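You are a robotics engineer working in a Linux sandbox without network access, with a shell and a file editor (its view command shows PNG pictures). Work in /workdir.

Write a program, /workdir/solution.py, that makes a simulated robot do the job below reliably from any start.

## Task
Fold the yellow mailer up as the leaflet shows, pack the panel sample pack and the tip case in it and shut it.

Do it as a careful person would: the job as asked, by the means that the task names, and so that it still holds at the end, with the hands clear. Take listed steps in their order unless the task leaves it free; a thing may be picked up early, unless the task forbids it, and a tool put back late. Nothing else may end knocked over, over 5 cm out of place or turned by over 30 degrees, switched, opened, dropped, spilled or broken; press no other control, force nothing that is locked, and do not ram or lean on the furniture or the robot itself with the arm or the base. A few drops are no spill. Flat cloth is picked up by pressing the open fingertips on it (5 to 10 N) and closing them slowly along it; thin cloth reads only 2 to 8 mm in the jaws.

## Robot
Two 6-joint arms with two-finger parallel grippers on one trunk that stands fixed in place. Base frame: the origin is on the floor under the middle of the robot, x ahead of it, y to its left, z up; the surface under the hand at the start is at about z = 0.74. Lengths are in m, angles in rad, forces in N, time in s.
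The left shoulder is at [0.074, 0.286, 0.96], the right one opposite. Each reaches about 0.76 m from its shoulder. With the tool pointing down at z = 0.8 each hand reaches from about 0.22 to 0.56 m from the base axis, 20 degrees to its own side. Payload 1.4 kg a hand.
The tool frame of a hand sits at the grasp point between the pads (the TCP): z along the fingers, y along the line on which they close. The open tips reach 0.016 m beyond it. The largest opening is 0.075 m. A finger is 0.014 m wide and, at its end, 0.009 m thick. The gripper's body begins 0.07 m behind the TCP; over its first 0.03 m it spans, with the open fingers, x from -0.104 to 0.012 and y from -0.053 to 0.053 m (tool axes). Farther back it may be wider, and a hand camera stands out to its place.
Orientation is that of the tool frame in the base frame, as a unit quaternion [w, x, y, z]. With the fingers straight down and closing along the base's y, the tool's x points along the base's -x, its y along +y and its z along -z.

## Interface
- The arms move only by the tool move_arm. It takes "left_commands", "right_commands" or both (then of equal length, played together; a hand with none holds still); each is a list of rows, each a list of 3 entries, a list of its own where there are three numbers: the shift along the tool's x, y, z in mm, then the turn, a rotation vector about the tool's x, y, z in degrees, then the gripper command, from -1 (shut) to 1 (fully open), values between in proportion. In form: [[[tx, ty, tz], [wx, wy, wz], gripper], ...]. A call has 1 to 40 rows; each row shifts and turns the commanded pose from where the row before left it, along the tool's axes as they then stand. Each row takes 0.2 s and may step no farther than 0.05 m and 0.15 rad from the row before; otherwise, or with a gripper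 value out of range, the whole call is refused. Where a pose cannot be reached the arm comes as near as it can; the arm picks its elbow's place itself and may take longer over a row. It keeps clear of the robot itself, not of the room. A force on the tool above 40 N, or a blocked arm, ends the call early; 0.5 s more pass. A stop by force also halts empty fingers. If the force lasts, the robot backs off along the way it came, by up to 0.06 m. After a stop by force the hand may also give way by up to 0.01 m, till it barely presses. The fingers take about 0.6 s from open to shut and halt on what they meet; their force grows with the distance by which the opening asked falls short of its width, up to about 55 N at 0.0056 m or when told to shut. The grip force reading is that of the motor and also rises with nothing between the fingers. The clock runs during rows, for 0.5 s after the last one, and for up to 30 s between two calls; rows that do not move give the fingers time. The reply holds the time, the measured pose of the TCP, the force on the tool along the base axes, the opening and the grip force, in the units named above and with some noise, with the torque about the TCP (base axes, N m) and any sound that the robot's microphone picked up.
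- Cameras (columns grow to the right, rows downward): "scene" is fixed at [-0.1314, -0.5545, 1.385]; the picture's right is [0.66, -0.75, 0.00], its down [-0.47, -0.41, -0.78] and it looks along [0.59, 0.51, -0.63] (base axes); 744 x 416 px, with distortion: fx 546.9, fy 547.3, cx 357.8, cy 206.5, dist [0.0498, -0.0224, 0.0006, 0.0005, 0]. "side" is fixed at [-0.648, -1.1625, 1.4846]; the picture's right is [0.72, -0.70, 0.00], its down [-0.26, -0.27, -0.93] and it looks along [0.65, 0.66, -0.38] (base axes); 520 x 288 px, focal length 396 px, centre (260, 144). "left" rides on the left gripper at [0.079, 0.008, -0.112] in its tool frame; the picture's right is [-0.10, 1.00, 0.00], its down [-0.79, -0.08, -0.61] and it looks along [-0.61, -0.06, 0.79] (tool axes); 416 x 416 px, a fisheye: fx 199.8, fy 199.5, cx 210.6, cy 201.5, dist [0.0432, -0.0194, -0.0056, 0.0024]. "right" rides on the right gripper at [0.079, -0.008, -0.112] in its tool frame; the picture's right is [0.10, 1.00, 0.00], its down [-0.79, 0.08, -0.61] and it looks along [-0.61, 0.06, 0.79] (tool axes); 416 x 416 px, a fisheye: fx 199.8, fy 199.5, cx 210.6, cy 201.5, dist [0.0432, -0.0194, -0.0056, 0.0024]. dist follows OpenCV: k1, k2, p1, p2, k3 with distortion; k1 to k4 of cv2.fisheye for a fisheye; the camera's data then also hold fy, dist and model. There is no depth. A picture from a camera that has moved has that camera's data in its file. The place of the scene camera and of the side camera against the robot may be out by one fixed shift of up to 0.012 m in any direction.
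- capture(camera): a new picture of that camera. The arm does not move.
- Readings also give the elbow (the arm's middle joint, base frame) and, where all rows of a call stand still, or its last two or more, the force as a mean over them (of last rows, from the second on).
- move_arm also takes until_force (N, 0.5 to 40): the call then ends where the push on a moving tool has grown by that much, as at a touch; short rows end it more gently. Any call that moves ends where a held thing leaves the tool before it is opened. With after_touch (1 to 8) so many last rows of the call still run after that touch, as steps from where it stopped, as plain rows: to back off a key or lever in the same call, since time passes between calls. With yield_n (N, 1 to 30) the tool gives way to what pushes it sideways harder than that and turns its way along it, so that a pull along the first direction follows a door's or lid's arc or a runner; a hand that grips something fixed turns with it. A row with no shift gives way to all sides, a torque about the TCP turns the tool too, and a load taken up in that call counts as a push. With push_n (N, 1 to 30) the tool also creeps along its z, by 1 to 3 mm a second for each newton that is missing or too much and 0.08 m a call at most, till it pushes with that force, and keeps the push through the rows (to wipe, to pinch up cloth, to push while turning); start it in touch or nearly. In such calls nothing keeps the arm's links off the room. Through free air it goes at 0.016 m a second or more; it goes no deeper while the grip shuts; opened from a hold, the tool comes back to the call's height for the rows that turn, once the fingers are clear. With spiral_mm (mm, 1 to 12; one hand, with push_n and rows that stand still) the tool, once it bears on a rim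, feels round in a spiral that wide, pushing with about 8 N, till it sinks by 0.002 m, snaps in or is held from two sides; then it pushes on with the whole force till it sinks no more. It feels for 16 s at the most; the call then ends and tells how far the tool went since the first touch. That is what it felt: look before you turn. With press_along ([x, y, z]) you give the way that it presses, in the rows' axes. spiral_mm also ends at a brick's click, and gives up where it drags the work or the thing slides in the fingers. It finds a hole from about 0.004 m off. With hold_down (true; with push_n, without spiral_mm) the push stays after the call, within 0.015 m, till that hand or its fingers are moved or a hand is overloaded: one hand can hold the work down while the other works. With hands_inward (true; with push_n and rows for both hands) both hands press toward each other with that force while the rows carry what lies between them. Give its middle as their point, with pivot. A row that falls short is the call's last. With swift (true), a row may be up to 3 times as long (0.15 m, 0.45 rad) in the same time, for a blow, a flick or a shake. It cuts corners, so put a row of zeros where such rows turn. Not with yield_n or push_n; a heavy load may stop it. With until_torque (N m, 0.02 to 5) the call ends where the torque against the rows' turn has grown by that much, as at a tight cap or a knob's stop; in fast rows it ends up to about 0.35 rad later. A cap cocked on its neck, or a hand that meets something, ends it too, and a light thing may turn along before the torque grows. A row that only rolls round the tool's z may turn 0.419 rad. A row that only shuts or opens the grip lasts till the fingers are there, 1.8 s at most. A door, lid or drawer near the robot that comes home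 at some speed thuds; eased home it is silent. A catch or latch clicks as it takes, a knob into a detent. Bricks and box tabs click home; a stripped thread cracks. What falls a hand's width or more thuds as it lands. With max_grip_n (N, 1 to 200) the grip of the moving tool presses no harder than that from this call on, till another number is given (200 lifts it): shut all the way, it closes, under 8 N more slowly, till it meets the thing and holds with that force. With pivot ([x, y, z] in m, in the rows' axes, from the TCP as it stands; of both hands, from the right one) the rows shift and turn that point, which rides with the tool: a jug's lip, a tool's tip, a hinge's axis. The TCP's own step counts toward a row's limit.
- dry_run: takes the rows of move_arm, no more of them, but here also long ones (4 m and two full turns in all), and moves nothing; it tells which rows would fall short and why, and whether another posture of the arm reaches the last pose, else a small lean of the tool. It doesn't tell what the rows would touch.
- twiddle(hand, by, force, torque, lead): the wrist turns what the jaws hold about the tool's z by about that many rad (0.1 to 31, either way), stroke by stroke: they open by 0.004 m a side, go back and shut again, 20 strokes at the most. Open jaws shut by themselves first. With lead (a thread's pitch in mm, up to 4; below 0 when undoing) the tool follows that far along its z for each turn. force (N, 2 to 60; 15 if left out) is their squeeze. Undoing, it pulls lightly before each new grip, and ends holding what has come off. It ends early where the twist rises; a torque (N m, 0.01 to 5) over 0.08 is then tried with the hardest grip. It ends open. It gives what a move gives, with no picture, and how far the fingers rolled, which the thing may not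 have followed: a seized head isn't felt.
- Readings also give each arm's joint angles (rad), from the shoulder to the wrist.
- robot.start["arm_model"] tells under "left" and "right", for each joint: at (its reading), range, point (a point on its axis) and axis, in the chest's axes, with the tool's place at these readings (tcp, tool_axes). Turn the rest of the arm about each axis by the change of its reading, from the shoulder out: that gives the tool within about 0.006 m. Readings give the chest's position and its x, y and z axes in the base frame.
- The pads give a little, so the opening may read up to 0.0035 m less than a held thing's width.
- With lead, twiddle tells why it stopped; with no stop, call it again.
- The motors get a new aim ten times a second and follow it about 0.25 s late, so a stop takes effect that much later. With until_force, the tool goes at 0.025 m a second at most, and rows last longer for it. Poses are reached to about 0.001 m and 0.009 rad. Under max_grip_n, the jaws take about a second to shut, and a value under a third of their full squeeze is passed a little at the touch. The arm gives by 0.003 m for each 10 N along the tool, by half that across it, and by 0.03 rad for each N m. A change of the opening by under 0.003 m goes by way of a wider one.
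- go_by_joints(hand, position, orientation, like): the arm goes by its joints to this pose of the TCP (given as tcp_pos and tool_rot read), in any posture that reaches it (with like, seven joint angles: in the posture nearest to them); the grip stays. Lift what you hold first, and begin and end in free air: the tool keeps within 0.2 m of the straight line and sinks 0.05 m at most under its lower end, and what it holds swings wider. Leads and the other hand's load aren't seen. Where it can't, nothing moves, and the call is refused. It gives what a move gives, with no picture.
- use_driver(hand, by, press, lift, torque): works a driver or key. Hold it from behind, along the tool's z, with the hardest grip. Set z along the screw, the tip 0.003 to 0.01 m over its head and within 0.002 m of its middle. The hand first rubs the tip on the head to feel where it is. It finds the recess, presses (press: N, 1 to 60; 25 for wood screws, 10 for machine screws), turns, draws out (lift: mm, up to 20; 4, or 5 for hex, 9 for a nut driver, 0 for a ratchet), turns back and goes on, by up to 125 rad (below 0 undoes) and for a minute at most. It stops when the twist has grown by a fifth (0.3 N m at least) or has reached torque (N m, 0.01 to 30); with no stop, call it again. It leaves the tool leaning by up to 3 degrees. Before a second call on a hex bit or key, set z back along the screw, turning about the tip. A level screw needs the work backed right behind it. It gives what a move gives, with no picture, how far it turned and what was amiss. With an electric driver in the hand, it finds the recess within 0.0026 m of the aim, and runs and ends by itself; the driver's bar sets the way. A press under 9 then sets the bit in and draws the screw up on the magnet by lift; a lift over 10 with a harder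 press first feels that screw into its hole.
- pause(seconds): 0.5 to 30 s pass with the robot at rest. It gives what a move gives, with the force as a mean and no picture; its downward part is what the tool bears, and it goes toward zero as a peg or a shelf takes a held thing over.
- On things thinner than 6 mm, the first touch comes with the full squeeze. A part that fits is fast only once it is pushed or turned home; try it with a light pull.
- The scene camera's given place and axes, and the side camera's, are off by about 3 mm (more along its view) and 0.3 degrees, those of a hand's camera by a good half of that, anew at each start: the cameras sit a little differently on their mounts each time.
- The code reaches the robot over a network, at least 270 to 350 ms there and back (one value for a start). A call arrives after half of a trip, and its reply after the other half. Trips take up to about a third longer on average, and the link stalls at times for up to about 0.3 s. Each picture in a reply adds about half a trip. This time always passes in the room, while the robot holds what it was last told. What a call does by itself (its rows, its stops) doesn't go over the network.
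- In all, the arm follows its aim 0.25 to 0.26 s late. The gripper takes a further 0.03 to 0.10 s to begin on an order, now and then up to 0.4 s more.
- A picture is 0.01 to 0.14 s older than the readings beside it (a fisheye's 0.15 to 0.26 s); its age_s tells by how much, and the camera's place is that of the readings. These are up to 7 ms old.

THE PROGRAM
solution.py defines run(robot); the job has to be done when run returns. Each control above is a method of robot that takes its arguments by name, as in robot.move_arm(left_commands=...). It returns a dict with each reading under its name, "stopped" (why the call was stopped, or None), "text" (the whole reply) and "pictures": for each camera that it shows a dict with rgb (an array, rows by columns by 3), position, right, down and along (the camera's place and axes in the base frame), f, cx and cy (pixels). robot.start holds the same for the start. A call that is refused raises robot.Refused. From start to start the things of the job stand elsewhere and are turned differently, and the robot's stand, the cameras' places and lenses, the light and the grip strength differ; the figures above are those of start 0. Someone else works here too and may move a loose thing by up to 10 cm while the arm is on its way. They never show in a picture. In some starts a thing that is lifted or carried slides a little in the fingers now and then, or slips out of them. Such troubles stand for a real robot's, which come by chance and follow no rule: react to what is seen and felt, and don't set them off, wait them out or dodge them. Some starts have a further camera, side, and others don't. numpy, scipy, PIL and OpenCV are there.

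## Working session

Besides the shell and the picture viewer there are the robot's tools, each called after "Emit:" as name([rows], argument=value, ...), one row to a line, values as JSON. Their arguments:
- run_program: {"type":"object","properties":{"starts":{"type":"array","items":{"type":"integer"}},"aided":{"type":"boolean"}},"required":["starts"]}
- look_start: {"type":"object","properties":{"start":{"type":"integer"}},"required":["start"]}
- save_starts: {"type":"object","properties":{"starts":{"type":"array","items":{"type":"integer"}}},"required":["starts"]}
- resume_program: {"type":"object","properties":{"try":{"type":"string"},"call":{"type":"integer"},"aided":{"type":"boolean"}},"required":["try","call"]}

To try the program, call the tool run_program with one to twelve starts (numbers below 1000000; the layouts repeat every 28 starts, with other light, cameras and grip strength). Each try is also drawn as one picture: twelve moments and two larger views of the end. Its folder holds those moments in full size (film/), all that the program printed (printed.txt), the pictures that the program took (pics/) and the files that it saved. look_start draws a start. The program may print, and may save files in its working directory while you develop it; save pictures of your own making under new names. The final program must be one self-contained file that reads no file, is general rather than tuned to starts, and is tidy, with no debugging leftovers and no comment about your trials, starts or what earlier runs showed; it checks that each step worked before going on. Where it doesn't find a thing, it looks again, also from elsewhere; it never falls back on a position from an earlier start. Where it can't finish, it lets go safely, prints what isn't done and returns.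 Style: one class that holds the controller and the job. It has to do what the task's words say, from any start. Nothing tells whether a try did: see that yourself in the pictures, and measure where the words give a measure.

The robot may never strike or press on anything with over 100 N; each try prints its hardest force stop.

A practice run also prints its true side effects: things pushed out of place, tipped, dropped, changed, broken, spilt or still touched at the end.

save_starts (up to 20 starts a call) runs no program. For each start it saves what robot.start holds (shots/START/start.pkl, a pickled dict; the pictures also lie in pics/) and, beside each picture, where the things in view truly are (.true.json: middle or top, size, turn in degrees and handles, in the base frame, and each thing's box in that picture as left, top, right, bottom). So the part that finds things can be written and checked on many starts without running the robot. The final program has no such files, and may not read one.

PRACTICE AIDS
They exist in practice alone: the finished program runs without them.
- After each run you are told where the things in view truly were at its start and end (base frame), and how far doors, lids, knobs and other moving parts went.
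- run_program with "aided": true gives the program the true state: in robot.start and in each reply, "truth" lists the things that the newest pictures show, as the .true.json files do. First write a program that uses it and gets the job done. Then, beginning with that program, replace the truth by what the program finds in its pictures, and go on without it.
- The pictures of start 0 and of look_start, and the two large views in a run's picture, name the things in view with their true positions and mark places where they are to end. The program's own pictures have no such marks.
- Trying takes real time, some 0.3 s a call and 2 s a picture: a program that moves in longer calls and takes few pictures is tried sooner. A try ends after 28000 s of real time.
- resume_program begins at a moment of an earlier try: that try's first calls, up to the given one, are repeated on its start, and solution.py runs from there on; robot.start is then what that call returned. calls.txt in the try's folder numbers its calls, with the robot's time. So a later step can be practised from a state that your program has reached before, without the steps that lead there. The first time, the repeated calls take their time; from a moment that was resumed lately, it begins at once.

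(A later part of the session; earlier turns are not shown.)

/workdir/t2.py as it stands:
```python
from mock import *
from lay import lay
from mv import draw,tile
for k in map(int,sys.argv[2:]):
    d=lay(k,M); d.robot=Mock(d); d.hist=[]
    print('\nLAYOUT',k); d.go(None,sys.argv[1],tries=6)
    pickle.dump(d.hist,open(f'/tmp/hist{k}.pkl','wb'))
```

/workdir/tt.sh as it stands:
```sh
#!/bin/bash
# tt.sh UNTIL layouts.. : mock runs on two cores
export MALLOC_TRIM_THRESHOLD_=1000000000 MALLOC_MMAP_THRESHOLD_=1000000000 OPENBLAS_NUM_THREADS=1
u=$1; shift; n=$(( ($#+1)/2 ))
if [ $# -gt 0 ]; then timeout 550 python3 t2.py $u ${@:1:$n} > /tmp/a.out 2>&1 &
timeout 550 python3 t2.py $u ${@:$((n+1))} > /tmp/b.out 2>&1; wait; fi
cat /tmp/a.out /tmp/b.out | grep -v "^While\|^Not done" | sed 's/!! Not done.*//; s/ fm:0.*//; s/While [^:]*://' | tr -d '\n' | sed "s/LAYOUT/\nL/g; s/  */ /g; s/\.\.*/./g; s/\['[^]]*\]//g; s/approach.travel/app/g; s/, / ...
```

```bash
cd /workdir && cat src/a_head.py src/z_tail.py
```

```text
"""Fold a roll-end mailer, pack two items in it and shut it, with two arms.

Lengths are in mm and angles in degrees unless a name says otherwise. The box frame sits
on the table under the middle of the mailer's floor, x to its right, y toward its lid.
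The right hand works on the side x > 0 and the left hand on the side x < 0.
"""
import contextlib
import re
from collections import Counter
from functools import partial
from itertools import chain, islice

import cv2
import numpy as np
from scipy import ndimage
from scipy.sparse.csgraph import shortest_path
from scipy.spatial.transform import Rotation

HAND = {-1: "left", 1: "right"}
END = {-1: "-", 1: "+"}
JOINTS = [0, 1, 3, 4, 5, 6]
UP = np.array([0.0, 0.0, 1.0])
TIP = 16.0
CARD = 2.7
TABLE_GUESS = 740.0
# The wall on the left stands at least this far beyond the bench's edge.
WALL_GAP = 20.0
# The robot's beam overhangs the table up to this x, too low for an upright wall to pass under it.
BEAM = 172.0
# How far the front wall is held outward to get it from under the beam.
LOW = 40.0
MAP_CORNER, MAP_STEP, MAP_SIZE = np.array([0.0, -750.0]), 5.0, (190, 290)
ITEMS = {"tip case": (104, 26, 17), "sample pack": (66, 44, 18)}
# Where the fingertips let each item go, in the box frame, and how far the hand leans forward there.
BERTHS = {"tip case": ((4, 27, 14), 18), "sample pack": ((4, -14, 16), 0)}


def mirrored(half):
    return half + [(-x, y) for x, y in half[::-1]]


# Panels of the flat blank: parent, direction away from the crease, place of the crease
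# along that direction, outline. A name that ends in + or - tells the side of the box.
PANELS = {
    "floor": (None, (0, 0), 0, mirrored([(88.2, -54), (88.2, 54)])),
    "front": ("floor", (0, -1), 54, mirrored([(4, -102.5), (9, -106), (11, -112.4), (85, -112.4), (85, -54)])),
    "back": ("floor", (0, 1), 54, mirrored([(85, 54), (85, 113.1)])),
    "lid": ("back", (0, 1), 113.1, mirrored([(77, 113.1), (77, 217.6)])),
    "tuck": ("lid", (0, 1), 217.6,
             mirrored([(72, 217.6), (72, 251), (70.5, 259), (66.2, 265.4), (60, 269.7), (52, 271.2)])),
}
EAR = [(85, 56.8), (131, 57), (134, 60), (134, 96.5), (110, 109.5), (85, 111)]
for _sign, _end in ((1, "+"), (-1, "-")):
    for _name, _parent, _crease, _outline in (
            ("front ear", "front", 85, [(x, -y) for x, y in EAR]),
            ("back ear", "back", 85, EAR),
            ("outer", "floor", 88.2, [(88.2, -55.3), (147.2, -55.3), (147.2, 55.3), (88.2, 55.3)]),
            ("top", "outer" + _end, 147.2, [(147.2, -51), (154.2, -51), (154.2, 51), (147.2, 51)]),
            ("inner", "top" + _end, 154.2,
             [(154.2, -51), (211, -48), (211, -38), (214, -36), (214, -20), (211, -18),
              (211, 18), (214, 20), (214, 36), (211, 38), (211, 48), (154.2, 51)]),
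            ("wing", "lid", 77, [(77, 115.5), (95, 122.5), (105, 131), (115, 143), (126.3, 160),
                                 (126.3, 194.5), (77, 211.8)])):
        PANELS[_name + _end] = (_parent, (_sign, 0), _crease, [(_sign * x, y) for x, y in _outline])
INDEX = {name: i for i, name in enumerate(PANELS)}
CREASE_AXES = np.array([(way[1], -way[0], 0) for _, way, _, _ in PANELS.values()], float)
CREASE_POINTS = np.array([(way[0] * crease, way[1] * crease, CARD / 2) for _, way, crease, _ in PANELS.values()])
# RIDES[i, k] tells whether panel i turns with the crease of panel k.
RIDES = np.eye(len(PANELS), dtype=bool)
for _name, (_parent, *_) in list(PANELS.items())[1:]:
    RIDES[INDEX[_name]] |= RIDES[INDEX[_parent]]

# The hands' most demanding poses in each step, for work on the side x > 0: the working (1) or
# the other (-1) hand, its fingertips in the box frame, its facing and its lean.
STEPS = {
    "book": [(1, (50, -81, 10), 0, (8, 0)), (1, (50, 143, 80), 0, (8, 12)), (1, (50, 40, 130), 0, (8, -32)),
             (1, (50, -5, 108), 0, (8, -20)), (-1, (-60, 100, 5), 180, (-38, 14)), (-1, (-150, 115, 130), 180, (-30, -8))],
    "front": [(1, (55, -112, 32), 0, (30, 0)), (1, (55, -10, 20), 0, (30, 0)), (-1, (-62, 22, 5), 180, (-30, -8))],
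    "ears": [(1, (165, 75, 20), -90, (43, -15)), (1, (160, 20, 28), 0, (43, -20)), (1, (55, 35, 18), 0, (43, -20)),
             (1, (162, -80, 20), 0, (43, -12)), (1, (60, -30, 20), 0, (43, 14)), (-1, (-38, -56, 24), 180, (-27, -6))],
    "roll": [(1, (225, -8, 12), -90, (40, -33)), (1, (64, -8, 76), -90, (35, -33)), (1, (75, -8, 17), -90, (0, -33)),
             (-1, (-85, 22, 30), -90, (0, -44)), (-1, (-87, 42, 49), -90, (0, -21)), (-1, (-87, 24, 125), -90, (0, -21))],
    "pack": [],
    "wing": [(1, (115, 113, 105), 0, (55, 0)), (1, (54, 50, 105), 0, (55, 0)), (1, (115, 113, 165), 0, (55, 0)),
             (-1, (-85, -8, 35), -90, (0, -33)), (-1, (-85, -35, 77), -90, (0, -33))],
    "last wing": [(1, (115, 113, 105), 0, (66, 0)), (1, (54, 50, 105), 0, (66, 0)), (1, (115, 113, 165), 0, (66, 0)),
                  (-1, (-85, -15, 40), -90, (0, -47)), (-1, (-85, -51, 74), -90, (0, -47))],
    "tuck": [(1, (120, 85, 197), -90, (15, -8)), (1, (0, 15, 200), -90, (15, -5)), (1, (0, 15, 145), -90, (15, -22)),
             (-1, (-64, 62, 111), 180, (-66, 0)), (-1, (-115, 62, 130), 180, (-66, 0)), (-1, (-120, 62, 185), 180, (-62, 0))],
    "shut": [(1, (0, 50, 205), 0, (25, 0)), (1, (0, 30, 150), 0, (25, -35)), (1, (0, -50, 60), 0, (25, -20))],
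}

# Layout of the estimated state: per arm, its joints' offsets, sags and gains and the errors
# of its foot and of its camera's mount; the error of the picture in hand; the box's x, y, z
# and yaw; the angle of every crease.
ARM = {-1: slice(0, 30), 1: slice(30, 60)}
SHOT = slice(60, 66)
BOX = slice(66, 70)
FOLD = 70
ARM_SPREAD = ([.01, .015, .015, .035, .03, .04] + [1e-4, .0015, .004, .01, .006, 1e-4] + [.005, .005, .008, .012, .005, .002]
              + [9, 4, 4] + [.012] * 3 + [1.5] * 3 + [.003] * 3)
SHOT_SPREAD = [.6] * 3 + [.004] * 3


def turn(vector):
    """Rotation matrix of a rotation vector in radians."""
    return cv2.Rodrigues(np.array(vector, float))[0]


def turn_vector(rotation):
    return cv2.Rodrigues(np.array(rotation, float))[0].ravel()


def frame(rotation=np.eye(3), place=(0, 0, 0)):
    pose = np.zeros((4, 4))
    pose[:3, :3], pose[:3, 3], pose[3, 3] = rotation, place, 1
    return pose


def inverse(pose):
    return frame(pose[:3, :3].T, -pose[:3, :3].T @ pose[:3, 3])


def apply(pose, points):
    """Points moved by a pose, or by each of an array of poses."""
    points = np.asarray(points, float)
    if pose.ndim == 2:
        return points @ pose[:3, :3].T + pose[:3, 3]
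    if points.ndim == 1:
        return apply(pose, points[None])[..., 0, :]
    moved = pose[..., :3, :].reshape(-1, 4) @ np.vstack([points.T, np.ones(len(points))])
    return moved.reshape(*pose.shape[:-2], 3, len(points)).swapaxes(-1, -2)


def raised(pose, height):
    return frame(place=UP * height) @ pose


def planar(x, y, z, yaw):
    """Level pose, or an array of them."""
    x, y, z, yaw = np.broadcast_arrays(x, y, z, np.radians(yaw))
    cos, sin, zero = np.cos(yaw), np.sin(yaw), np.zeros(yaw.shape)
    entries = [cos, -sin, zero, x, sin, cos, zero, y, zero, zero, zero + 1, z, zero, zero, zero, zero + 1]
    return np.stack(entries, -1).reshape(*yaw.shape, 4, 4)


def lattice(*axes):
    return np.stack(np.meshgrid(*axes, indexing="ij"), -1)


def blend(a, b, share):
    rotation = a[:3, :3] @ turn(share * turn_vector(a[:3, :3].T @ b[:3, :3]))
    return frame(rotation, a[:3, 3] + share * (b[:3, 3] - a[:3, 3]))


def steps_to(a, b, step):
    """Poses that lead from one pose to another in steps that a row may take."""
    change = inverse(a) @ b
    count = max(1, int(np.ceil(max(np.linalg.norm(change[:3, 3]) / step, np.linalg.norm(turn_vector(change[:3, :3])) / .11))))
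    return [blend(a, b, k / count) for k in range(1, count + 1)]


def polar(angle):
    return np.array([np.cos(np.radians(angle)), np.sin(np.radians(angle))])


def wrap(angle):
    return (angle + 180) % 360 - 180


def tool(tip, facing, lean=(0, 0), across=0.0):
    """Pose of a hand that points down, with its fingertips at `tip`.

    `facing` is the heading of the side that carries the camera, `lean` tips the wrist toward
    (x, y) by that many degrees, and `across` moves the point meant along the jaws' line.
    """
    rotation = turn(np.cross(UP, np.radians([*lean, 0]))) @ turn(UP * np.radians(facing)) @ np.diag([1., -1, -1])
    return frame(rotation, np.asarray(tip, float) - rotation @ (0, across, TIP))


def leaning(angle):
    """A turn about the front wall's crease, outward."""
    crease = frame(place=(0, -54, CARD / 2))
    return crease @ frame(turn((np.radians(angle), 0, 0))) @ inverse(crease)


def heading(pose):
    return np.degrees(np.arctan2(pose[..., 1, 0], pose[..., 0, 0]))


class Mishap(Exception):
    """Raised where a step has gone wrong and is to be begun again."""


class Impasse(Exception):
    """Raised where the job cannot go on without harm."""


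class MailerJob:
    def __init__(self, robot):
        self.robot = robot
        self.reading = robot.start
        self.arms = {side: self.read_arm(robot.start["arm_model"][name]) for side, name in HAND.items()}
        self.command = {side: self.forward(side, self.joints(side)) for side in HAND}
        self.opening = {side: 75.0 for side in HAND}
        self.lead = {side: np.zeros(3) for side in HAND}
        self.mounts = {side: [] for side in HAND}
        self.walls, self.items, self.sizes, self.table_colour = [], {}, dict(ITEMS), {}
        self.holding, self.packed, self.locked, self.moves, self.clicks = {}, set(), set(), dict.fromkeys(ITEMS, 0), 0
        self.explored, self.tried, self.setbacks, self.last_seen, self.freed = False, Counter(), [], {}, False
        self.clutter = self.support = np.full(MAP_SIZE[::-1], 300.0)
        self.build_card_model()
        self.forget()

    def forget(self):
        """Begin the estimate of the arms' errors and of the blank's place anew."""
        self.state = np.zeros(FOLD + len(PANELS))
        self.state[BOX] = 400, -50, TABLE_GUESS, 0
        self.cov = np.diag(np.square(ARM_SPREAD * 2 + SHOT_SPREAD + [100, 100, 8, 50] + [.3] * len(PANELS)))

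    # ------------------------------------------------------------------ the job

    def explore(self):
        """Find everything and learn the arms' errors, which counts only if the blank has lain still meanwhile."""
        shots, first = self.survey()
        shots += self.calibrate()
        side = first["side"]
        self.park(-side)
        self.travel(side, self.corrected(side, first["joints"], first["torques"], self.state))
        if self.apart(*(self.box(self.search(shot, 130, 40)[0]) for shot in (first, self.snap(side)))) > 12:
            raise Mishap("the mailer has moved")
        self.note_items(shots)
        self.map_table(shots)
        self.cov -= self.cov[:, BOX] @ np.linalg.solve(self.cov[BOX, BOX] + .1 * np.eye(4), self.cov[BOX])
        self.explored = True

    def recover(self, look=True):
        """After a mishap, get both hands clear and see how things stand."""
        for side in sorted(HAND, key=lambda side: side in self.holding):
            if side not in self.holding and self.where(side)[2] < 215:
                self.holding[side] = "card" if self.opening[side] < self.width(side) - 1 else "pin", side
            for action in (self.let_go, self.draw_in, self.park):
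                with contextlib.suppress(Mishap):
                    action(side)
        if self.explored and look:
            with contextlib.suppress(Mishap):
                self.overlook()

    def steps(self):
        """The job: what each step is called, whether it is done, and how to do it."""
        bent = lambda name, angle: lambda: self.angle(name) > angle
        yield "finding the mailer", lambda: self.explored, self.explore
        yield "raising the front wall", bent("front", 33), self.raise_front
        yield "freeing the blank", lambda: self.freed or self.depths().max() < 32, self.pull_out
        yield "folding the back wall", bent("back", 52), self.crease_back
        yield "folding the front wall", lambda: self.angle("front") > (66 if self.tried["front crease"] else 78), self.crease_front
        for side in (-1, 1):
            for wall in ("back", "front"):
                yield f"folding the {HAND[side]} {wall} ear", bent(f"{wall} ear{END[side]}", 76), partial(self.fold_ear, side, wall)
        for side in (1, -1):
            yield f"rolling the {HAND[side]} wall", partial(self.locked.__contains__, side), partial(self.roll_side, side)
        for name in ITEMS:
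            yield f"packing the {name}", partial(self.packed.__contains__, name), partial(self.pack, name)
        yield "folding the right wing", bent("wing+", 88), partial(self.fold_wing, 1)
        yield "folding the tuck flap", bent("tuck", 48), self.fold_tuck
        yield "folding the left wing", bent("wing-", 88), partial(self.fold_wing, -1)
        yield "shutting the lid", lambda: self.lid_slope() < 12, self.shut_lid

    def achieve(self, what, done, action, tries=14):
        """Work at a step till it is seen to be done. Places of the box where it has failed are less liked."""
        self.setbacks = []
        for _ in range(tries):
            if done():
                return True
            try:
                action()
            except Mishap as mishap:
                print(f"While {what}: {mishap}.")
                self.recover()
            except Impasse as impasse:
                print(f"While {what}: {impasse}.")
                return False
            self.setbacks.append(self.state[BOX].copy())
        return done()

    def run(self):
        steps = list(self.steps())
        while steps and self.achieve(*steps[0]):
            steps.pop(0)
        self.recover(look=False)
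        print("Not done: " + ", ".join(step[0] for step in steps) if steps else "The mailer is folded, packed and shut.")


def run(robot):
    MailerJob(robot).run()
```

```bash
cd /workdir && W=400 ./tt.sh sl 27 21 26 11 8 18 20 2
```

```text
Traceback (most recent call last): File "/workdir/t2.py",line 5,in <module> d=lay(k,M); d.robot=Mock(d); d.hist=[] File "/workdir/lay.py",line 14,in lay f=open(f'/workdir/runs/{SRC[k][0][:3]}_start{SRC[k][2] if len(SRC[k])>2 else k}/marks.pkl','rb'); m={} ~~~^^^KeyError: 27
L 8.rfw2 .c+ c+ .c+ .c- .c- .c+ .c- .c- .c+ .c+ .
L 18. nudge 1 box [211. -43.] 1 94rfw2 rfw3 .c+ c+ .c+ .c- .c+ .c- .c- .c- .c+ .
L 20.rfw2 . nudge 1 box [102. 203.] -183 -126c+ c+ c+ c+ .c+ <lack 11>.c+ c- .c- .c+ .c+ .c+ .c+ .c- .c+ .c+ .
L 2. nudge 1 box [202. -48.] -108 -108rfw2 nudge 1 box [144. -55.] -108 -4rfw3 nudge 1 box [131. -98.] -4 95rfw4 rfw5 .c+ c+ .c+ .c- .c- .c+ .c+ .c- .c- .c+ .c+ .
```

```bash
cd /workdir && cat src/e_move.py
```

```text
    # ------------------------------------------------------------------ moving

    def at(self, tip, facing, lean=(0, 0), across=0.0):
        """A hand's pose in the base frame, from its pose at the box."""
        return self.box() @ tool(tip, facing, lean, across)

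    def posture(self, side, goal, margin=0.03):
        return self.solve(side, goal, self.postures(side, goal), margin)

    def aim(self, side, goal):
        """The pose to command so that the hand truly comes to the goal."""
        joints = self.posture(side, goal, -.05)[0]
        command = goal
        for _ in range(2):
            actual = self.corrected(side, joints, self.weight_torques(side, joints), self.state)
            command = self.forward(side, joints) @ inverse(actual) @ goal
            joints = self.solve(side, command, joints, -.05)[0]
        return command

    def rebase(self, side):
        """Take the measured pose for the commanded one; right only while the hand is free."""
        self.command[side] = self.forward(side, self.joints(side))

    def play(self, side, path, slack=13, **options):
        """Run a list of (commanded pose, opening). Where a row ends a call for a harmless reason, the others follow."""
        hitches = 0
        while path:
            rows = []
            for pose, self.opening[side] in path[:40]:
                step, self.command[side] = inverse(self.command[side]) @ pose, pose
                rows.append([step[:3, 3].tolist(), np.degrees(turn_vector(step[:3, :3])).tolist(),
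                             float(np.clip(self.opening[side] / 37.5 - 1, -1, 1))])
            self.reading = self.robot.move_arm(**{HAND[side] + "_commands": rows}, **options)
            stopped, text, last = self.reading["stopped"], self.reading["text"], len(rows)
            self.clicks += text.count("click")
            short = re.search(r"row (\d+): .*?short by ([\d.]+) m and ([\d.]+) rad", text)
            if stopped or short:
                self.rebase(side)
                if stopped and ("left the tool" not in stopped or side in self.holding):
                    raise Mishap(stopped.split(";")[0])
                if short and (1000 * float(short[2]) > slack or 100 * float(short[3]) > slack or hitches > 15):
                    raise Mishap(f"the {HAND[side]} arm fell short")
                last, hitches = min(int((short or re.search(r"row (\d+)", stopped) or (0, last))[1]), last), hitches + 1
                path[last:last + 1] = [(pose, opening) for goal, opening in path[last:last + 1] for pose in steps_to(self.command[side], goal, 45)]
            self.opening[side], path = path[last - 1][1], path[last:]

    @staticmethod
    def apart(a, b):
        """How far (about mm) two poses lie from each other."""
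        return np.linalg.norm(np.r_[a[:3, 3] - b[:3, 3], 100 * turn_vector(a[:3, :3].T @ b[:3, :3])])

    def line(self, side, goals, step=10.0, opening=None):
        """Rows through the goals in straight lines. A goal may come with an opening of its own."""
        path, pose, width = [], self.command[side], self.opening[side] if opening is None else opening
        for goal in goals:
            goal, wanted = goal if isinstance(goal, tuple) else (goal, width)
            poses = steps_to(pose, self.aim(side, goal), step)
            path += zip(poses, np.linspace(width, wanted, len(poses) + 1)[1:])
            pose, width = poses[-1], wanted
        return path

    def move(self, side, *goals, step=10.0, opening=None, **options):
        self.play(side, self.line(side, goals, step, opening), **options)

    def stay(self, side, rows, opening=None, **options):
        self.play(side, [(self.command[side], self.opening[side] if opening is None else opening)] * rows, **options)

    def between(self, side, start, target):
        """Poses on the way from one posture to another by the joints, in steps that a row may take."""
        arm, count = self.arms[side], 1
        while True:
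            poses = np.eye(4)
            for point, axis, angles in zip(arm["points"], arm["axes"], np.linspace(start - arm["zero"], target - arm["zero"], count + 1).T):
                turns = np.tile(np.eye(4), (count + 1, 1, 1))
                turns[:, :3, :3] = Rotation.from_rotvec(np.outer(angles, axis)).as_matrix()
                poses = poses @ frame(place=point) @ turns @ frame(place=-point)
            poses = poses @ arm["hand"]
            steps = np.linalg.inv(poses[:-1]) @ poses[1:]
            longest = max(np.linalg.norm(steps[:, :3, 3], axis=1).max() / 36, Rotation.from_matrix(steps[:, :3, :3]).magnitude().max() / .13)
            if longest <= 1:
                return poses[1:]
            count = int(count * longest) + 1

    def drawn_in(self, side, pose, least=0):
        """A pose moved toward the arm's foot, till the arm is not nearly straight. There its force readings run wild."""
        inward = (self.arms[side]["points"][0] - apply(pose, (0, 0, -200))) * (1, 1, 0)
        poses = np.array([frame(place=inward * shift / np.linalg.norm(inward)) @ pose for shift in range(least, 260, 15)])
        return poses[np.argmax(self.linkage(side, poses)[0][:, 2] > .7)]

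    def draw_in(self, side):
        """Bend an arm that is nearly straight, a row at a time."""
        for _ in range(5):
            self.rebase(side)
            if self.linkage(side, self.command[side])[0][2] < .5:
                with contextlib.suppress(Mishap):
                    self.play(side, [(steps_to(self.command[side], self.drawn_in(side, self.command[side], 45), 48)[0], self.opening[side])])

    def relaxed(self, side, pose):
        """A pose leaned a little about the fingertips, if that gives the arm the room that it lacks."""
        if self.ease(side, pose) > 6:
            return pose
        leans, tip = lattice(*[np.arange(-16, 17, 4)] * 2, 0).reshape(-1, 3), frame(place=apply(pose, (0, 0, TIP)))
        poses = np.array([tip @ frame(turn(np.radians(lean))) @ inverse(tip) @ pose for lean in leans])
        lost = np.minimum(self.hand_room(side, poses, 40) - min(self.hand_room(side, pose, 40), 15), 0)
        return poses[np.argmax(np.minimum(self.ease(side, poses), 8) + lost - np.linalg.norm(leans, axis=1) / 4)]

    def travel(self, side, goal, opening=None, come_what_may=False):
        """Go to a pose through free air, by the shortest way over a few stations that keeps clear of everything."""
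        if self.explored and not come_what_may and self.ease(side, goal) < -25:
            raise Mishap(f"the {HAND[side]} arm has no room")
        self.rebase(side)
        ends, opening = np.array([self.true_pose(side), goal]), self.opening[side] if opening is None else opening

        def margins(poses):
            own, room = self.margins(side, poses)
            return np.stack([own, np.minimum(room + 12, self.hand_room(side, poses, max(opening, self.opening[side])))], -1)

        def lack(poses):
            poses = poses @ inverse(self.command[side]) @ ends[0]
            away = np.linalg.norm(apply(poses, (0, 0, -60))[:, None] - apply(ends, (0, 0, -60)), axis=-1)[..., None]
            wanted = np.minimum((at_ends - (4, 3) + away * (.1, .2)).min(1), (0, 28))
            return max(0, (wanted - margins(poses)).max())

        stations = [self.perch(side)]
        for end in ends:
            lifted = [raised(end, max(30, self.state[BOX][2] + height - end[2, 3])) for height in (130, 200, 270)]
            stations += [self.drawn_in(side, pose) for pose in [end @ frame(place=(0, 0, -60)), *lifted]] + [self.drawn_in(side, lifted[2], 120)]
        joints = np.vstack([self.joints(side), self.posture(side, self.aim(side, goal))[0],
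                            np.clip(self.postures(side, np.array(stations)), *(self.arms[side]["range"] + (.1, -.1)).T)])
        costs, at_ends, legs = np.linalg.norm((joints[:, None] - joints) * (350, 350, 300, 200, 200, 80), axis=-1) + 40, margins(ends), {}
        while True:
            before, way = shortest_path(costs, indices=0, return_predecessors=True)[1], [1]
            while way[0]:
                way.insert(0, before[way[0]])
            way = list(zip(way, way[1:]))
            if all(leg in legs for leg in way):
                break
            for leg in set(way) - set(legs):
                poses = self.between(side, *joints[list(leg)])
                legs[leg] = poses, lack(poses)
                costs[leg] += 25 * legs[leg][1] + 2 * legs[leg][1] ** 2
        self.note("lack %.0f" % max(legs[leg][1] for leg in way)) if max(legs[leg][1] for leg in way) > 10 else 0
        if self.explored and not come_what_may and max(legs[leg][1] for leg in way) > 32:
            raise Mishap(f"the {HAND[side]} hand finds no free way")
        self.play(side, [(pose, opening) for leg in way for pose in (*legs[leg][0], legs[leg][0][-1])], slack=45)

    def perch(self, side):
        """Where a hand waits: drawn in, and as far to its own side as the walls allow once they are known."""
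        if not self.walls and side < 0:
            return self.arms[side]["hand"]
        bearings = -side * np.arange(15, -51, -5) if self.walls else np.array([-15])
        poses = planar(*self.arms[side]["points"][0, :2], 0, bearings) @ tool((190, 0, 1050), 180, (-30, 0))
        return poses[np.argmax(np.minimum(self.ease(side, poses), 22))]

    def park(self, side):
        self.let_go(side)
        if self.apart(self.true_pose(side), self.perch(side)) > 30:
            self.travel(side, self.perch(side), come_what_may=True)

    def rise(self, side, height):
        """Straight up, till the fingertips are that high over the table."""
        self.rebase(side)
        self.move(side, self.relaxed(side, raised(self.true_pose(side), max(0.0, height - self.where(side)[2]))), step=20, slack=30)

    def settle(self, side, goal, tolerance=1.0):
        """In free air, correct what the soft joints have left over."""
        for _ in range(3):
            self.rebase(side)
            if np.linalg.norm(apply(self.true_pose(side), (0, 0, TIP)) - apply(goal, (0, 0, TIP))) < tolerance:
                break
            self.move(side, goal)
        self.rebase(side)

    def wait(self, seconds):
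        self.reading = self.robot.pause(seconds=seconds)

    def width(self, side):
        return self.reading[HAND[side] + "_gripper_width"] * 1000

    def push(self, side, rows, force, **options):
        """Stand still and press straight down."""
        self.stay(side, rows, push_n=force, press_along=self.downward(side), **options)

    def downward(self, side):
        return (-self.true_pose(side)[2, :3]).tolist()

    def touch_down(self, side, force):
        """From just above the card, come down on it softly and then press, harder by steps while the joints' friction allows."""
        self.push(side, 7, 4)
        pushed = 4
        while pushed < force and self.strain(side) < 23:
            pushed = min(pushed + 7, force)
            self.push(side, 3, pushed)
        return pushed

    def strain(self, side):
        return np.linalg.norm(self.reading[HAND[side] + "_ft_force"])

    def press_down(self, side, force=12):
        """Press down, and keep pressing while the other hand works."""
        self.push(side, 2, self.touch_down(side, force), hold_down=True)

    def follow(self, side, goal, tolerance, most, carrier=lambda: np.eye(4)):
        """Against a load, lead the soft arm to a goal, which may ride on something that gives way. Tells by how much it is missed."""
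        pose, opening = goal if isinstance(goal, tuple) else (goal, self.opening[side])
        for _ in range(4):
            self.move(side, (frame(place=self.lead[side]) @ carrier() @ pose, opening), step=6)
            missing = apply(carrier() @ pose, (0, 0, TIP)) - apply(self.true_pose(side), (0, 0, TIP))
            lead = self.lead[side] + missing * (1, 1, .6)
            self.lead[side] = lead * min(1, most / np.linalg.norm(lead))
            if np.linalg.norm(missing) < tolerance:
                break
        return np.linalg.norm(missing)

    def set_box(self, pose):
        self.state[BOX] += (*(pose[:2, 3] - self.state[BOX][:2]), 0, wrap(heading(pose) - self.state[BOX][3]))
```

```bash
cd /workdir && grep -n "self\.note(\|self\.why\|def note(" src/*.py | cut -c1-190; cat hx.py
```

```text
src/d_cam.py:284:        self.why = [(round(r[0]), round(float(r[1]), 3)) for r in results]
src/e_move.py:143:        self.note("lack %.0f" % max(legs[leg][1] for leg in way)) if max(legs[leg][1] for leg in way) > 10 else 0
src/f_hold.py:4:    def note(self, *what):
src/f_hold.py:81:        self.note("pinned", side)
src/f_hold.py:87:        self.note(grip[0], side)
src/f_hold.py:159:        self.note("astride", side)
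src/f_hold.py:195:            self.note("trim", side)
src/f_hold.py:238:        self.note("placed", side)
src/f_hold.py:291:        self.note("room %s %.0f %s" % (step, self.fitness(step, side, self.state[BOX][None], load)[0][0], self.state[BOX].round()))
src/f_hold.py:341:        self.note("strip %d %.2f %.2f" % (len(strip), before, after))
src/f_hold.py:411:        self.note("nudged", side)
src/f_zfold.py:45:        self.note("shut", side, outer * opening / 2)
src/f_zfold.py:56:        self.note("roll", side, outer * self.width(side) / 2)
src/f_zfold.py:60:        self.note("lifted", side)
src/f_zfold.py:72:            self.note("swing%d" % end[0], side)
src/f_zfold.py:103:        self.note("left", side)
src/f_zfold.py:142:        self.note("over", side)
src/f_zfold.py:178:        self.note(ear, side)
src/f_zfold.py:204:            self.note("over", side, -side * self.width(side) / 2)
src/f_zfold.py:236:            self.note("raised", side)
src/f_zfold.py:238:        self.note("upright", side, side * self.width(side) / 2)
src/f_zfold.py:253:        self.note("curled", side)
src/f_zfold.py:267:        self.note("pinched", side)
src/f_zfold.py:279:        self.note("seated", side)
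src/f_zfold.py:301:        self.note("wing90", side)
src/f_zfold.py:305:        self.note("pinched", side)
src/f_zfold.py:328:            self.note("t%d miss%.0f lead%s" % (angle, missed, (self.box()[:3, :3].T @ self.lead[side]).round()), side)
src/f_zfold.py:335:        self.note("reached %.0f" % ((rest + 2) / .56))
src/f_zfold.py:377:        self.note("astride", side)
src/f_zfold.py:380:        self.note("e48", side)
src/f_zfold.py:383:        self.note("e36", side)
src/f_zfold.py:385:        self.note("e25", side)
src/f_zfold.py:387:        self.note("e16", side)
src/f_zfold.py:390:        self.note("pressed", side)
src/g_pack.py:97:        self.note("picked", side)
src/g_pack.py:115:        self.note("down", side)
src/g_pack.py:147:            self.note("stage %s %.0f %s" % (name, max(plans)[0], max(plans)[3][:2, 3]))
src/g_pack.py:200:        self.note("packed %s" % (inverse(self.box()) @ self.items[name])[:2, 3].round())
"dev harness"
import resource,sys,pickle,glob,copy,types,os,ctypes,time
T0=time.time(); _c=ctypes.CDLL("libc.so.6"); _c.mallopt(-1,48<<20); _c.mallopt(-3,16<<20)
sys.path.insert(0,'/workdir')
from job import *
cv2.setNumThreads(1)
np.set_printoptions(suppress=True,precision=1,linewidth=200)
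NAME={'front wall':'front','back wall':'back','lid':'lid','tuck flap':'tuck'}
for s_,e_ in (('left','-'),('right','+')):
    for a_,b_ in {'front ear':'front ear','back ear':'back ear','outer wall':'outer','wall top':'top','inner wall':'inner','lid wing':'wing'}.items(): NAME[s_+' '+a_]=b_+e_
SH=lambda n:n.replace('front ear','fe').replace('back ear','be').replace('front','F').replace('back','B').replace('outer','o').replace('inner','i').replace('top','t').replace('wing','w')
def marks(path):
    f=open(path+'/marks.pkl','rb'); o={}
    try:
        while 1: o.update(pickle.load(f))
    except EOFError: pass
    for m in o.values():
        for k in ('clutter','support'): m['d'][k]=m['d'][k].astype(float)
    return o
class Spy:
    def __init__(s,robot,n0=0):
        s.robot=robot; s.start=robot.start; s.Refused=robot.Refused; s.n=n0; s.ang={}; s.things={}; s.fresh=set(); s.see(robot.start)
    def see(s,r):
        if 'truth' not in r: return
        s.fresh=set()
        for t in r['truth']:
            s.things[t['name']]=t
            if 'now' in t and t['name'][14:] in NAME: s.ang[NAME[t['name'][14:]]]=t['now']; s.fresh.add(NAME[t['name'][14:]])
    def info(s,r,kw):
        d=s.__dict__.get('d')
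        if d is None: return ''
        side=-1 if 'left_commands' in kw else 1; old=d.reading; d.reading=r
        try:
            P=d.true_pose(side); own,room=d.margins(side,P); by=[f.name for f in traceback.extract_stack()[-8:-2] if f.name not in('move','play','act','achieve','take','stay','push','g')]
            return '{%s %s bend%.2f own%.0f room%.0f arm%.0f}'%('/'.join(by[-2:]),d.where(side).round().astype(int).tolist(),d.linkage(side,P)[0][2],own,room,d.arm_room(side,P,d.true_pose(-side)))
        finally: d.reading=old
    def __getattr__(s,k):
        f=getattr(s.robot,k)
        def g(**kw):
            r=f(**kw); s.n+=1; s.see(r)
            if k!='dry_run':
                if r.get('stopped') and 'until_force' not in kw: print('  STOP#%d'%s.n,r['stopped'][:110],s.info(r,kw))
                for a,b in r.items():
                    if 'out of reach' in a: print('  SHORT#%d'%s.n,a[:5],str(b)[-110:].split('(')[-1].replace('the arm would ','').replace(' rad)',''),s.info(r,kw))
                for m in re.findall(r'[^\n]*(?:click|thud|crack|sound)[^\n]*',r.get('text','')): print('  #%d'%s.n,m[:90])
            return r
        return g
LOG=open('log.txt','w',buffering=1) if os.path.basename(os.path.dirname(os.getcwd()))=='runs' else sys.stdout
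def print(*a): LOG.write(' '.join(map(str,a))+'\n')
import job,builtins,traceback,time
job.print=lambda *a:(print('!!',*a),builtins.print(str(a[0])[:90]))
class Dev(MailerJob):
    oracle=0; freed=False; quiet=0; hush=(); cap=2300; tried=Counter()
    def __init__(s,robot,run=None,mark=None):
        s.shots=[]; s.marks={}; s.gauge=np.zeros(4)
        if run is None: super().__init__(Spy(robot)); s.robot.d=s; return
        s.marks=marks(f'/workdir/runs/{run}'); m=copy.deepcopy(s.marks[mark]); s.marks={k:v for k,v in s.marks.items() if v['n']<=m['n']}
        s.__dict__.update(m['d']); s.robot=Spy(robot,m['n']); s.robot.ang={**m['ang'],**s.robot.ang}; s.robot.things={**m['things'],**s.robot.things}
        if 't' in robot.start: s.reading=robot.start
        s.robot.d=s
        s.build_card_model()
    def core(s): return {k:v for k,v in s.__dict__.items() if k not in ('robot','shots','marks','panel_map','oracle','quiet')}
    def mark(s,name):
        d=s.core(); d['reading']={k:v for k,v in s.reading.items() if k!='pictures'}
        d['clutter']=d['clutter'].astype('f2'); d['support']=d['support'].astype('f2'); d['mounts']={k:v[-8:] for k,v in d['mounts'].items()}
        with open('marks.pkl','ab') as f: pickle.dump({name:dict(d=d,n=s.robot.n,ang=s.robot.ang,things=s.robot.things)},f)
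        print(f'== {name} call {s.robot.n} t {s.reading["t"]:.0f} cpu {time.process_time():.0f} wall {time.time()-T0:.0f}'+(f' rss {resource.getrusage(0).ru_maxrss>>10}' if name=='end' else ''))
    def save(s): pass
    def make_shot(s,side,p):
        with open('shots.pkl','ab') as f: pickle.dump(dict(side=side,p=p,reading={k:v for k,v in s.reading.items() if k not in('pictures','truth')},state=s.state.copy(),cov=s.cov.copy(),ang=dict(s.robot.ang),fresh=set(s.robot.fresh),things=dict(s.robot.things),n=s.robot.n,arms=s.arms,mounts={k:v[-8:] for k,v in s.mounts.items()},holding=dict(s.holding),items=dict(s.items),sizes=dict(s.sizes),gauge=s.gauge,by=[f.name for f in traceback.extract_stack()[-7:-2]]),f)
        return super().make_shot(side,p)
    def truebox(s):
        t=s.robot.things['yellow mailer']; return np.array([t['centre'][0]*1000,t['centre'][1]*1000,740,t['yaw']])
    def tell(s,tag='',side=None,across=0):
        o=f'{tag} #{s.robot.n}'
        if side:
            z=(inverse(s.box())@s.true_pose(side))[:3,2]; f=lambda v:','.join('%.0f'%(x+0.) for x in np.round(v)+0.)
            o+=f" {f(s.where(side,across))} ln{f(np.degrees(np.arctan2(-z[:2],-z[2])))} F{f(s.box()[:3,:3].T@np.array(s.reading[HAND[side]+'_ft_force']))}"
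        if 'yellow mailer' in s.robot.things:
            b=s.truebox(); d=b-s.state[BOX]-s.gauge; d[3]=wrap(d[3]); d[:2]=s.box()[:2,:2].T@d[:2]; tl=s.robot.things['yellow mailer']['tilt']
            if np.abs(d[[0,1,3]]).max()>2.5 or tl>1: o+=' dB%.0f,%.0f,%.0f'%tuple(d[[0,1,3]])+(f' tilt{tl}' if tl>1 else '')
            o+=' '+' '.join(f'{SH(k).replace(" ","")}={v:.0f}' for k,v in s.robot.ang.items() if abs(v-getattr(s,'told',{}).get(k,0))>=2)
            s.told={k:v if abs(v-getattr(s,'told',{}).get(k,0))>=2 else getattr(s,'told',{}).get(k,0) for k,v in s.robot.ang.items()}
        print(o)
    def note(s,tag='',side=None,across=0):
        if side: tag+=' w%.1f g%.0f'%(s.width(side),s.reading[HAND[side]+'_grasp_force'])
        if side and not s.quiet and tag.split()[0] not in s.hush: s.robot.capture(camera='scene')
        s.tell(tag,side,across)
    def match(s,shot,touched=()):
        w=super().match(shot,touched)
        if 'truth' in s.robot.start or s.robot.things:
            fresh=s.robot.fresh; e=' '.join(f'{SH(k).replace(" ","")}{s.angle(k):.0f}/{v:.0f}' for k,v in s.robot.ang.items() if k in fresh and abs(v-s.angle(k))>6)
            b=s.truebox()-s.state[BOX]-s.gauge; b[3]=wrap(b[3]); big=np.abs(b[[0,1,3]]).max()>6
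            if e or big or w>.05: print(f'   see#{s.robot.n} {traceback.extract_stack()[-4].name} wrong{w:.2f} {s.why if w>.05 or big else ""} {e}',b[[0,1,3]].round() if big else '')
        elif w>.05: print(f'   see#{s.robot.n} wrong{w:.2f} {s.why}')
        return w
    def look(s,side,touched=()):
        if not s.oracle: return super().look(side,touched)
        s.snap(side); s.truth(); return 0
    def truth(s):
        "set the estimate from the truth"
        s.robot.capture(camera='scene'); b=s.truebox()-s.gauge; b[3]=s.state[BOX][3]+wrap(b[3]-s.state[BOX][3])
        for i,sp in ((0,.7),(1,.7),(3,.5)): s.loosen(BOX.start+i,sp,b[i])
        for n,a in s.robot.ang.items(): s.expect(n,a,1)
    def explore(s):
        super().explore()
        if 'yellow mailer' in s.robot.things:
            s.robot.capture(camera='scene'); s.gauge=s.truebox()-s.state[BOX]; s.gauge[3]=wrap(s.gauge[3]); print('gauge',s.gauge,'box',s.state[BOX],{k:v[:2,3] for k,v in s.items.items()})
    def achieve(s,what,done,action,tries=None):
        key=''.join(w[0] for w in what.split() if w!='the')+{'left':'','right':''}.get('','')
        if s.past:
            if key==s.past: s.past=None
            else: return True
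        s.mark(key); c=[0]
        def act():
            c[0]+=1
            if time.time()-T0>s.cap: raise TimeoutError
            if c[0]>1: s.mark(key+str(c[0]))
            action(); s.tell(' end')
        ok=super().achieve(what,done,act,s.tries.get(key,s.tries['']))
        s.summary+=f' {key}:{c[0]}'
        return ok and key!=s.until
    def go(s,start=None,until=None,tries=3,**more):
        s.past=start and start.rstrip('0123456789'); s.until=until; s.tries={'':tries,'rfw':12,**more}; s.summary=''
        try: s.run()
        except TimeoutError: builtins.print('cap')
        except Exception: builtins.print(traceback.format_exc()[-600:]); print(traceback.format_exc())
        finally: s.mark('end'); s.save(); builtins.print(s.summary)
```

```bash
cd /workdir && W=400 ./tt.sh sl 21 26 11 3 4 9
```

```text
L 21.rfw2 rfw3 .c+ c+ c+ c+ .c+ . [-1 fold_ear/push_ear room:-19@[-106,-78,26]].c- .c- .c+ .c- .c- .c+ .c+ .
L 26. nudge 1 box [131. 98.] -143 -109rfw2 nudge 1 box [119. 105.] -109 -102rfw3 nudge -1 box [-144. -55.] -102 38rfw4 rfw5 . nudge 1 box [134. 93.] -121 -12 nudge 1 box [134. 81.] -12 95c+ [1 crease_back/let_go plate:-9@[-78,-73,17]].c+ <lack 11>c+ .c+ <lack 28>c- .c- .c+ .<lack 10>.c- .<lack 12>c- .c- .c+ .c+ .
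L 11.rfw2 .c+ c+ .c+ [-1 fold_ear/push_ear room:-13@[-118,23,24]]. [-1 fold_ear/push_ear room:-7@[-127,-52,18]].c- [1 fold_ear/push_ear room:-33@[146,82,11]] [1 fold_ear/push_ear room:-27@[127,77,13]].c- .c+ .c+ .c+ .c+ .c+ .
L 3.rfw2 .at,done,act,s.tries.get(key,s.tries)) File "/workdir/job.py",line 2302,in achieve action() ~~~~~~^^ File "/workdir/hx.py",line 119,in act action(); s.tell(' end') ~~~~~~^^ File "/workdir/job.py",line 1575,in pull_out before = bare_strip() File "/workdir/job.py",line 1558,in bare_strip shot = self.snap(side) File "/workdir/job.py",line 408,in snap return self.make_shot(side,self.robot.cap
L 4.rfw2 rfw3 .!! the right arm has no room. [1 recover/let_go j3:-27@[33,-33,131]]fb2 !! the right arm has no room.fb3 !! the right arm has no room.fb4 !! the right arm has no room.fb5 !! the right arm has no room.fb6 !! the right arm has no room.
L 9.rfw2 .c+ c+ .c+ .c- .c- .c+ .c+ .c- .c+ .c+ .
```

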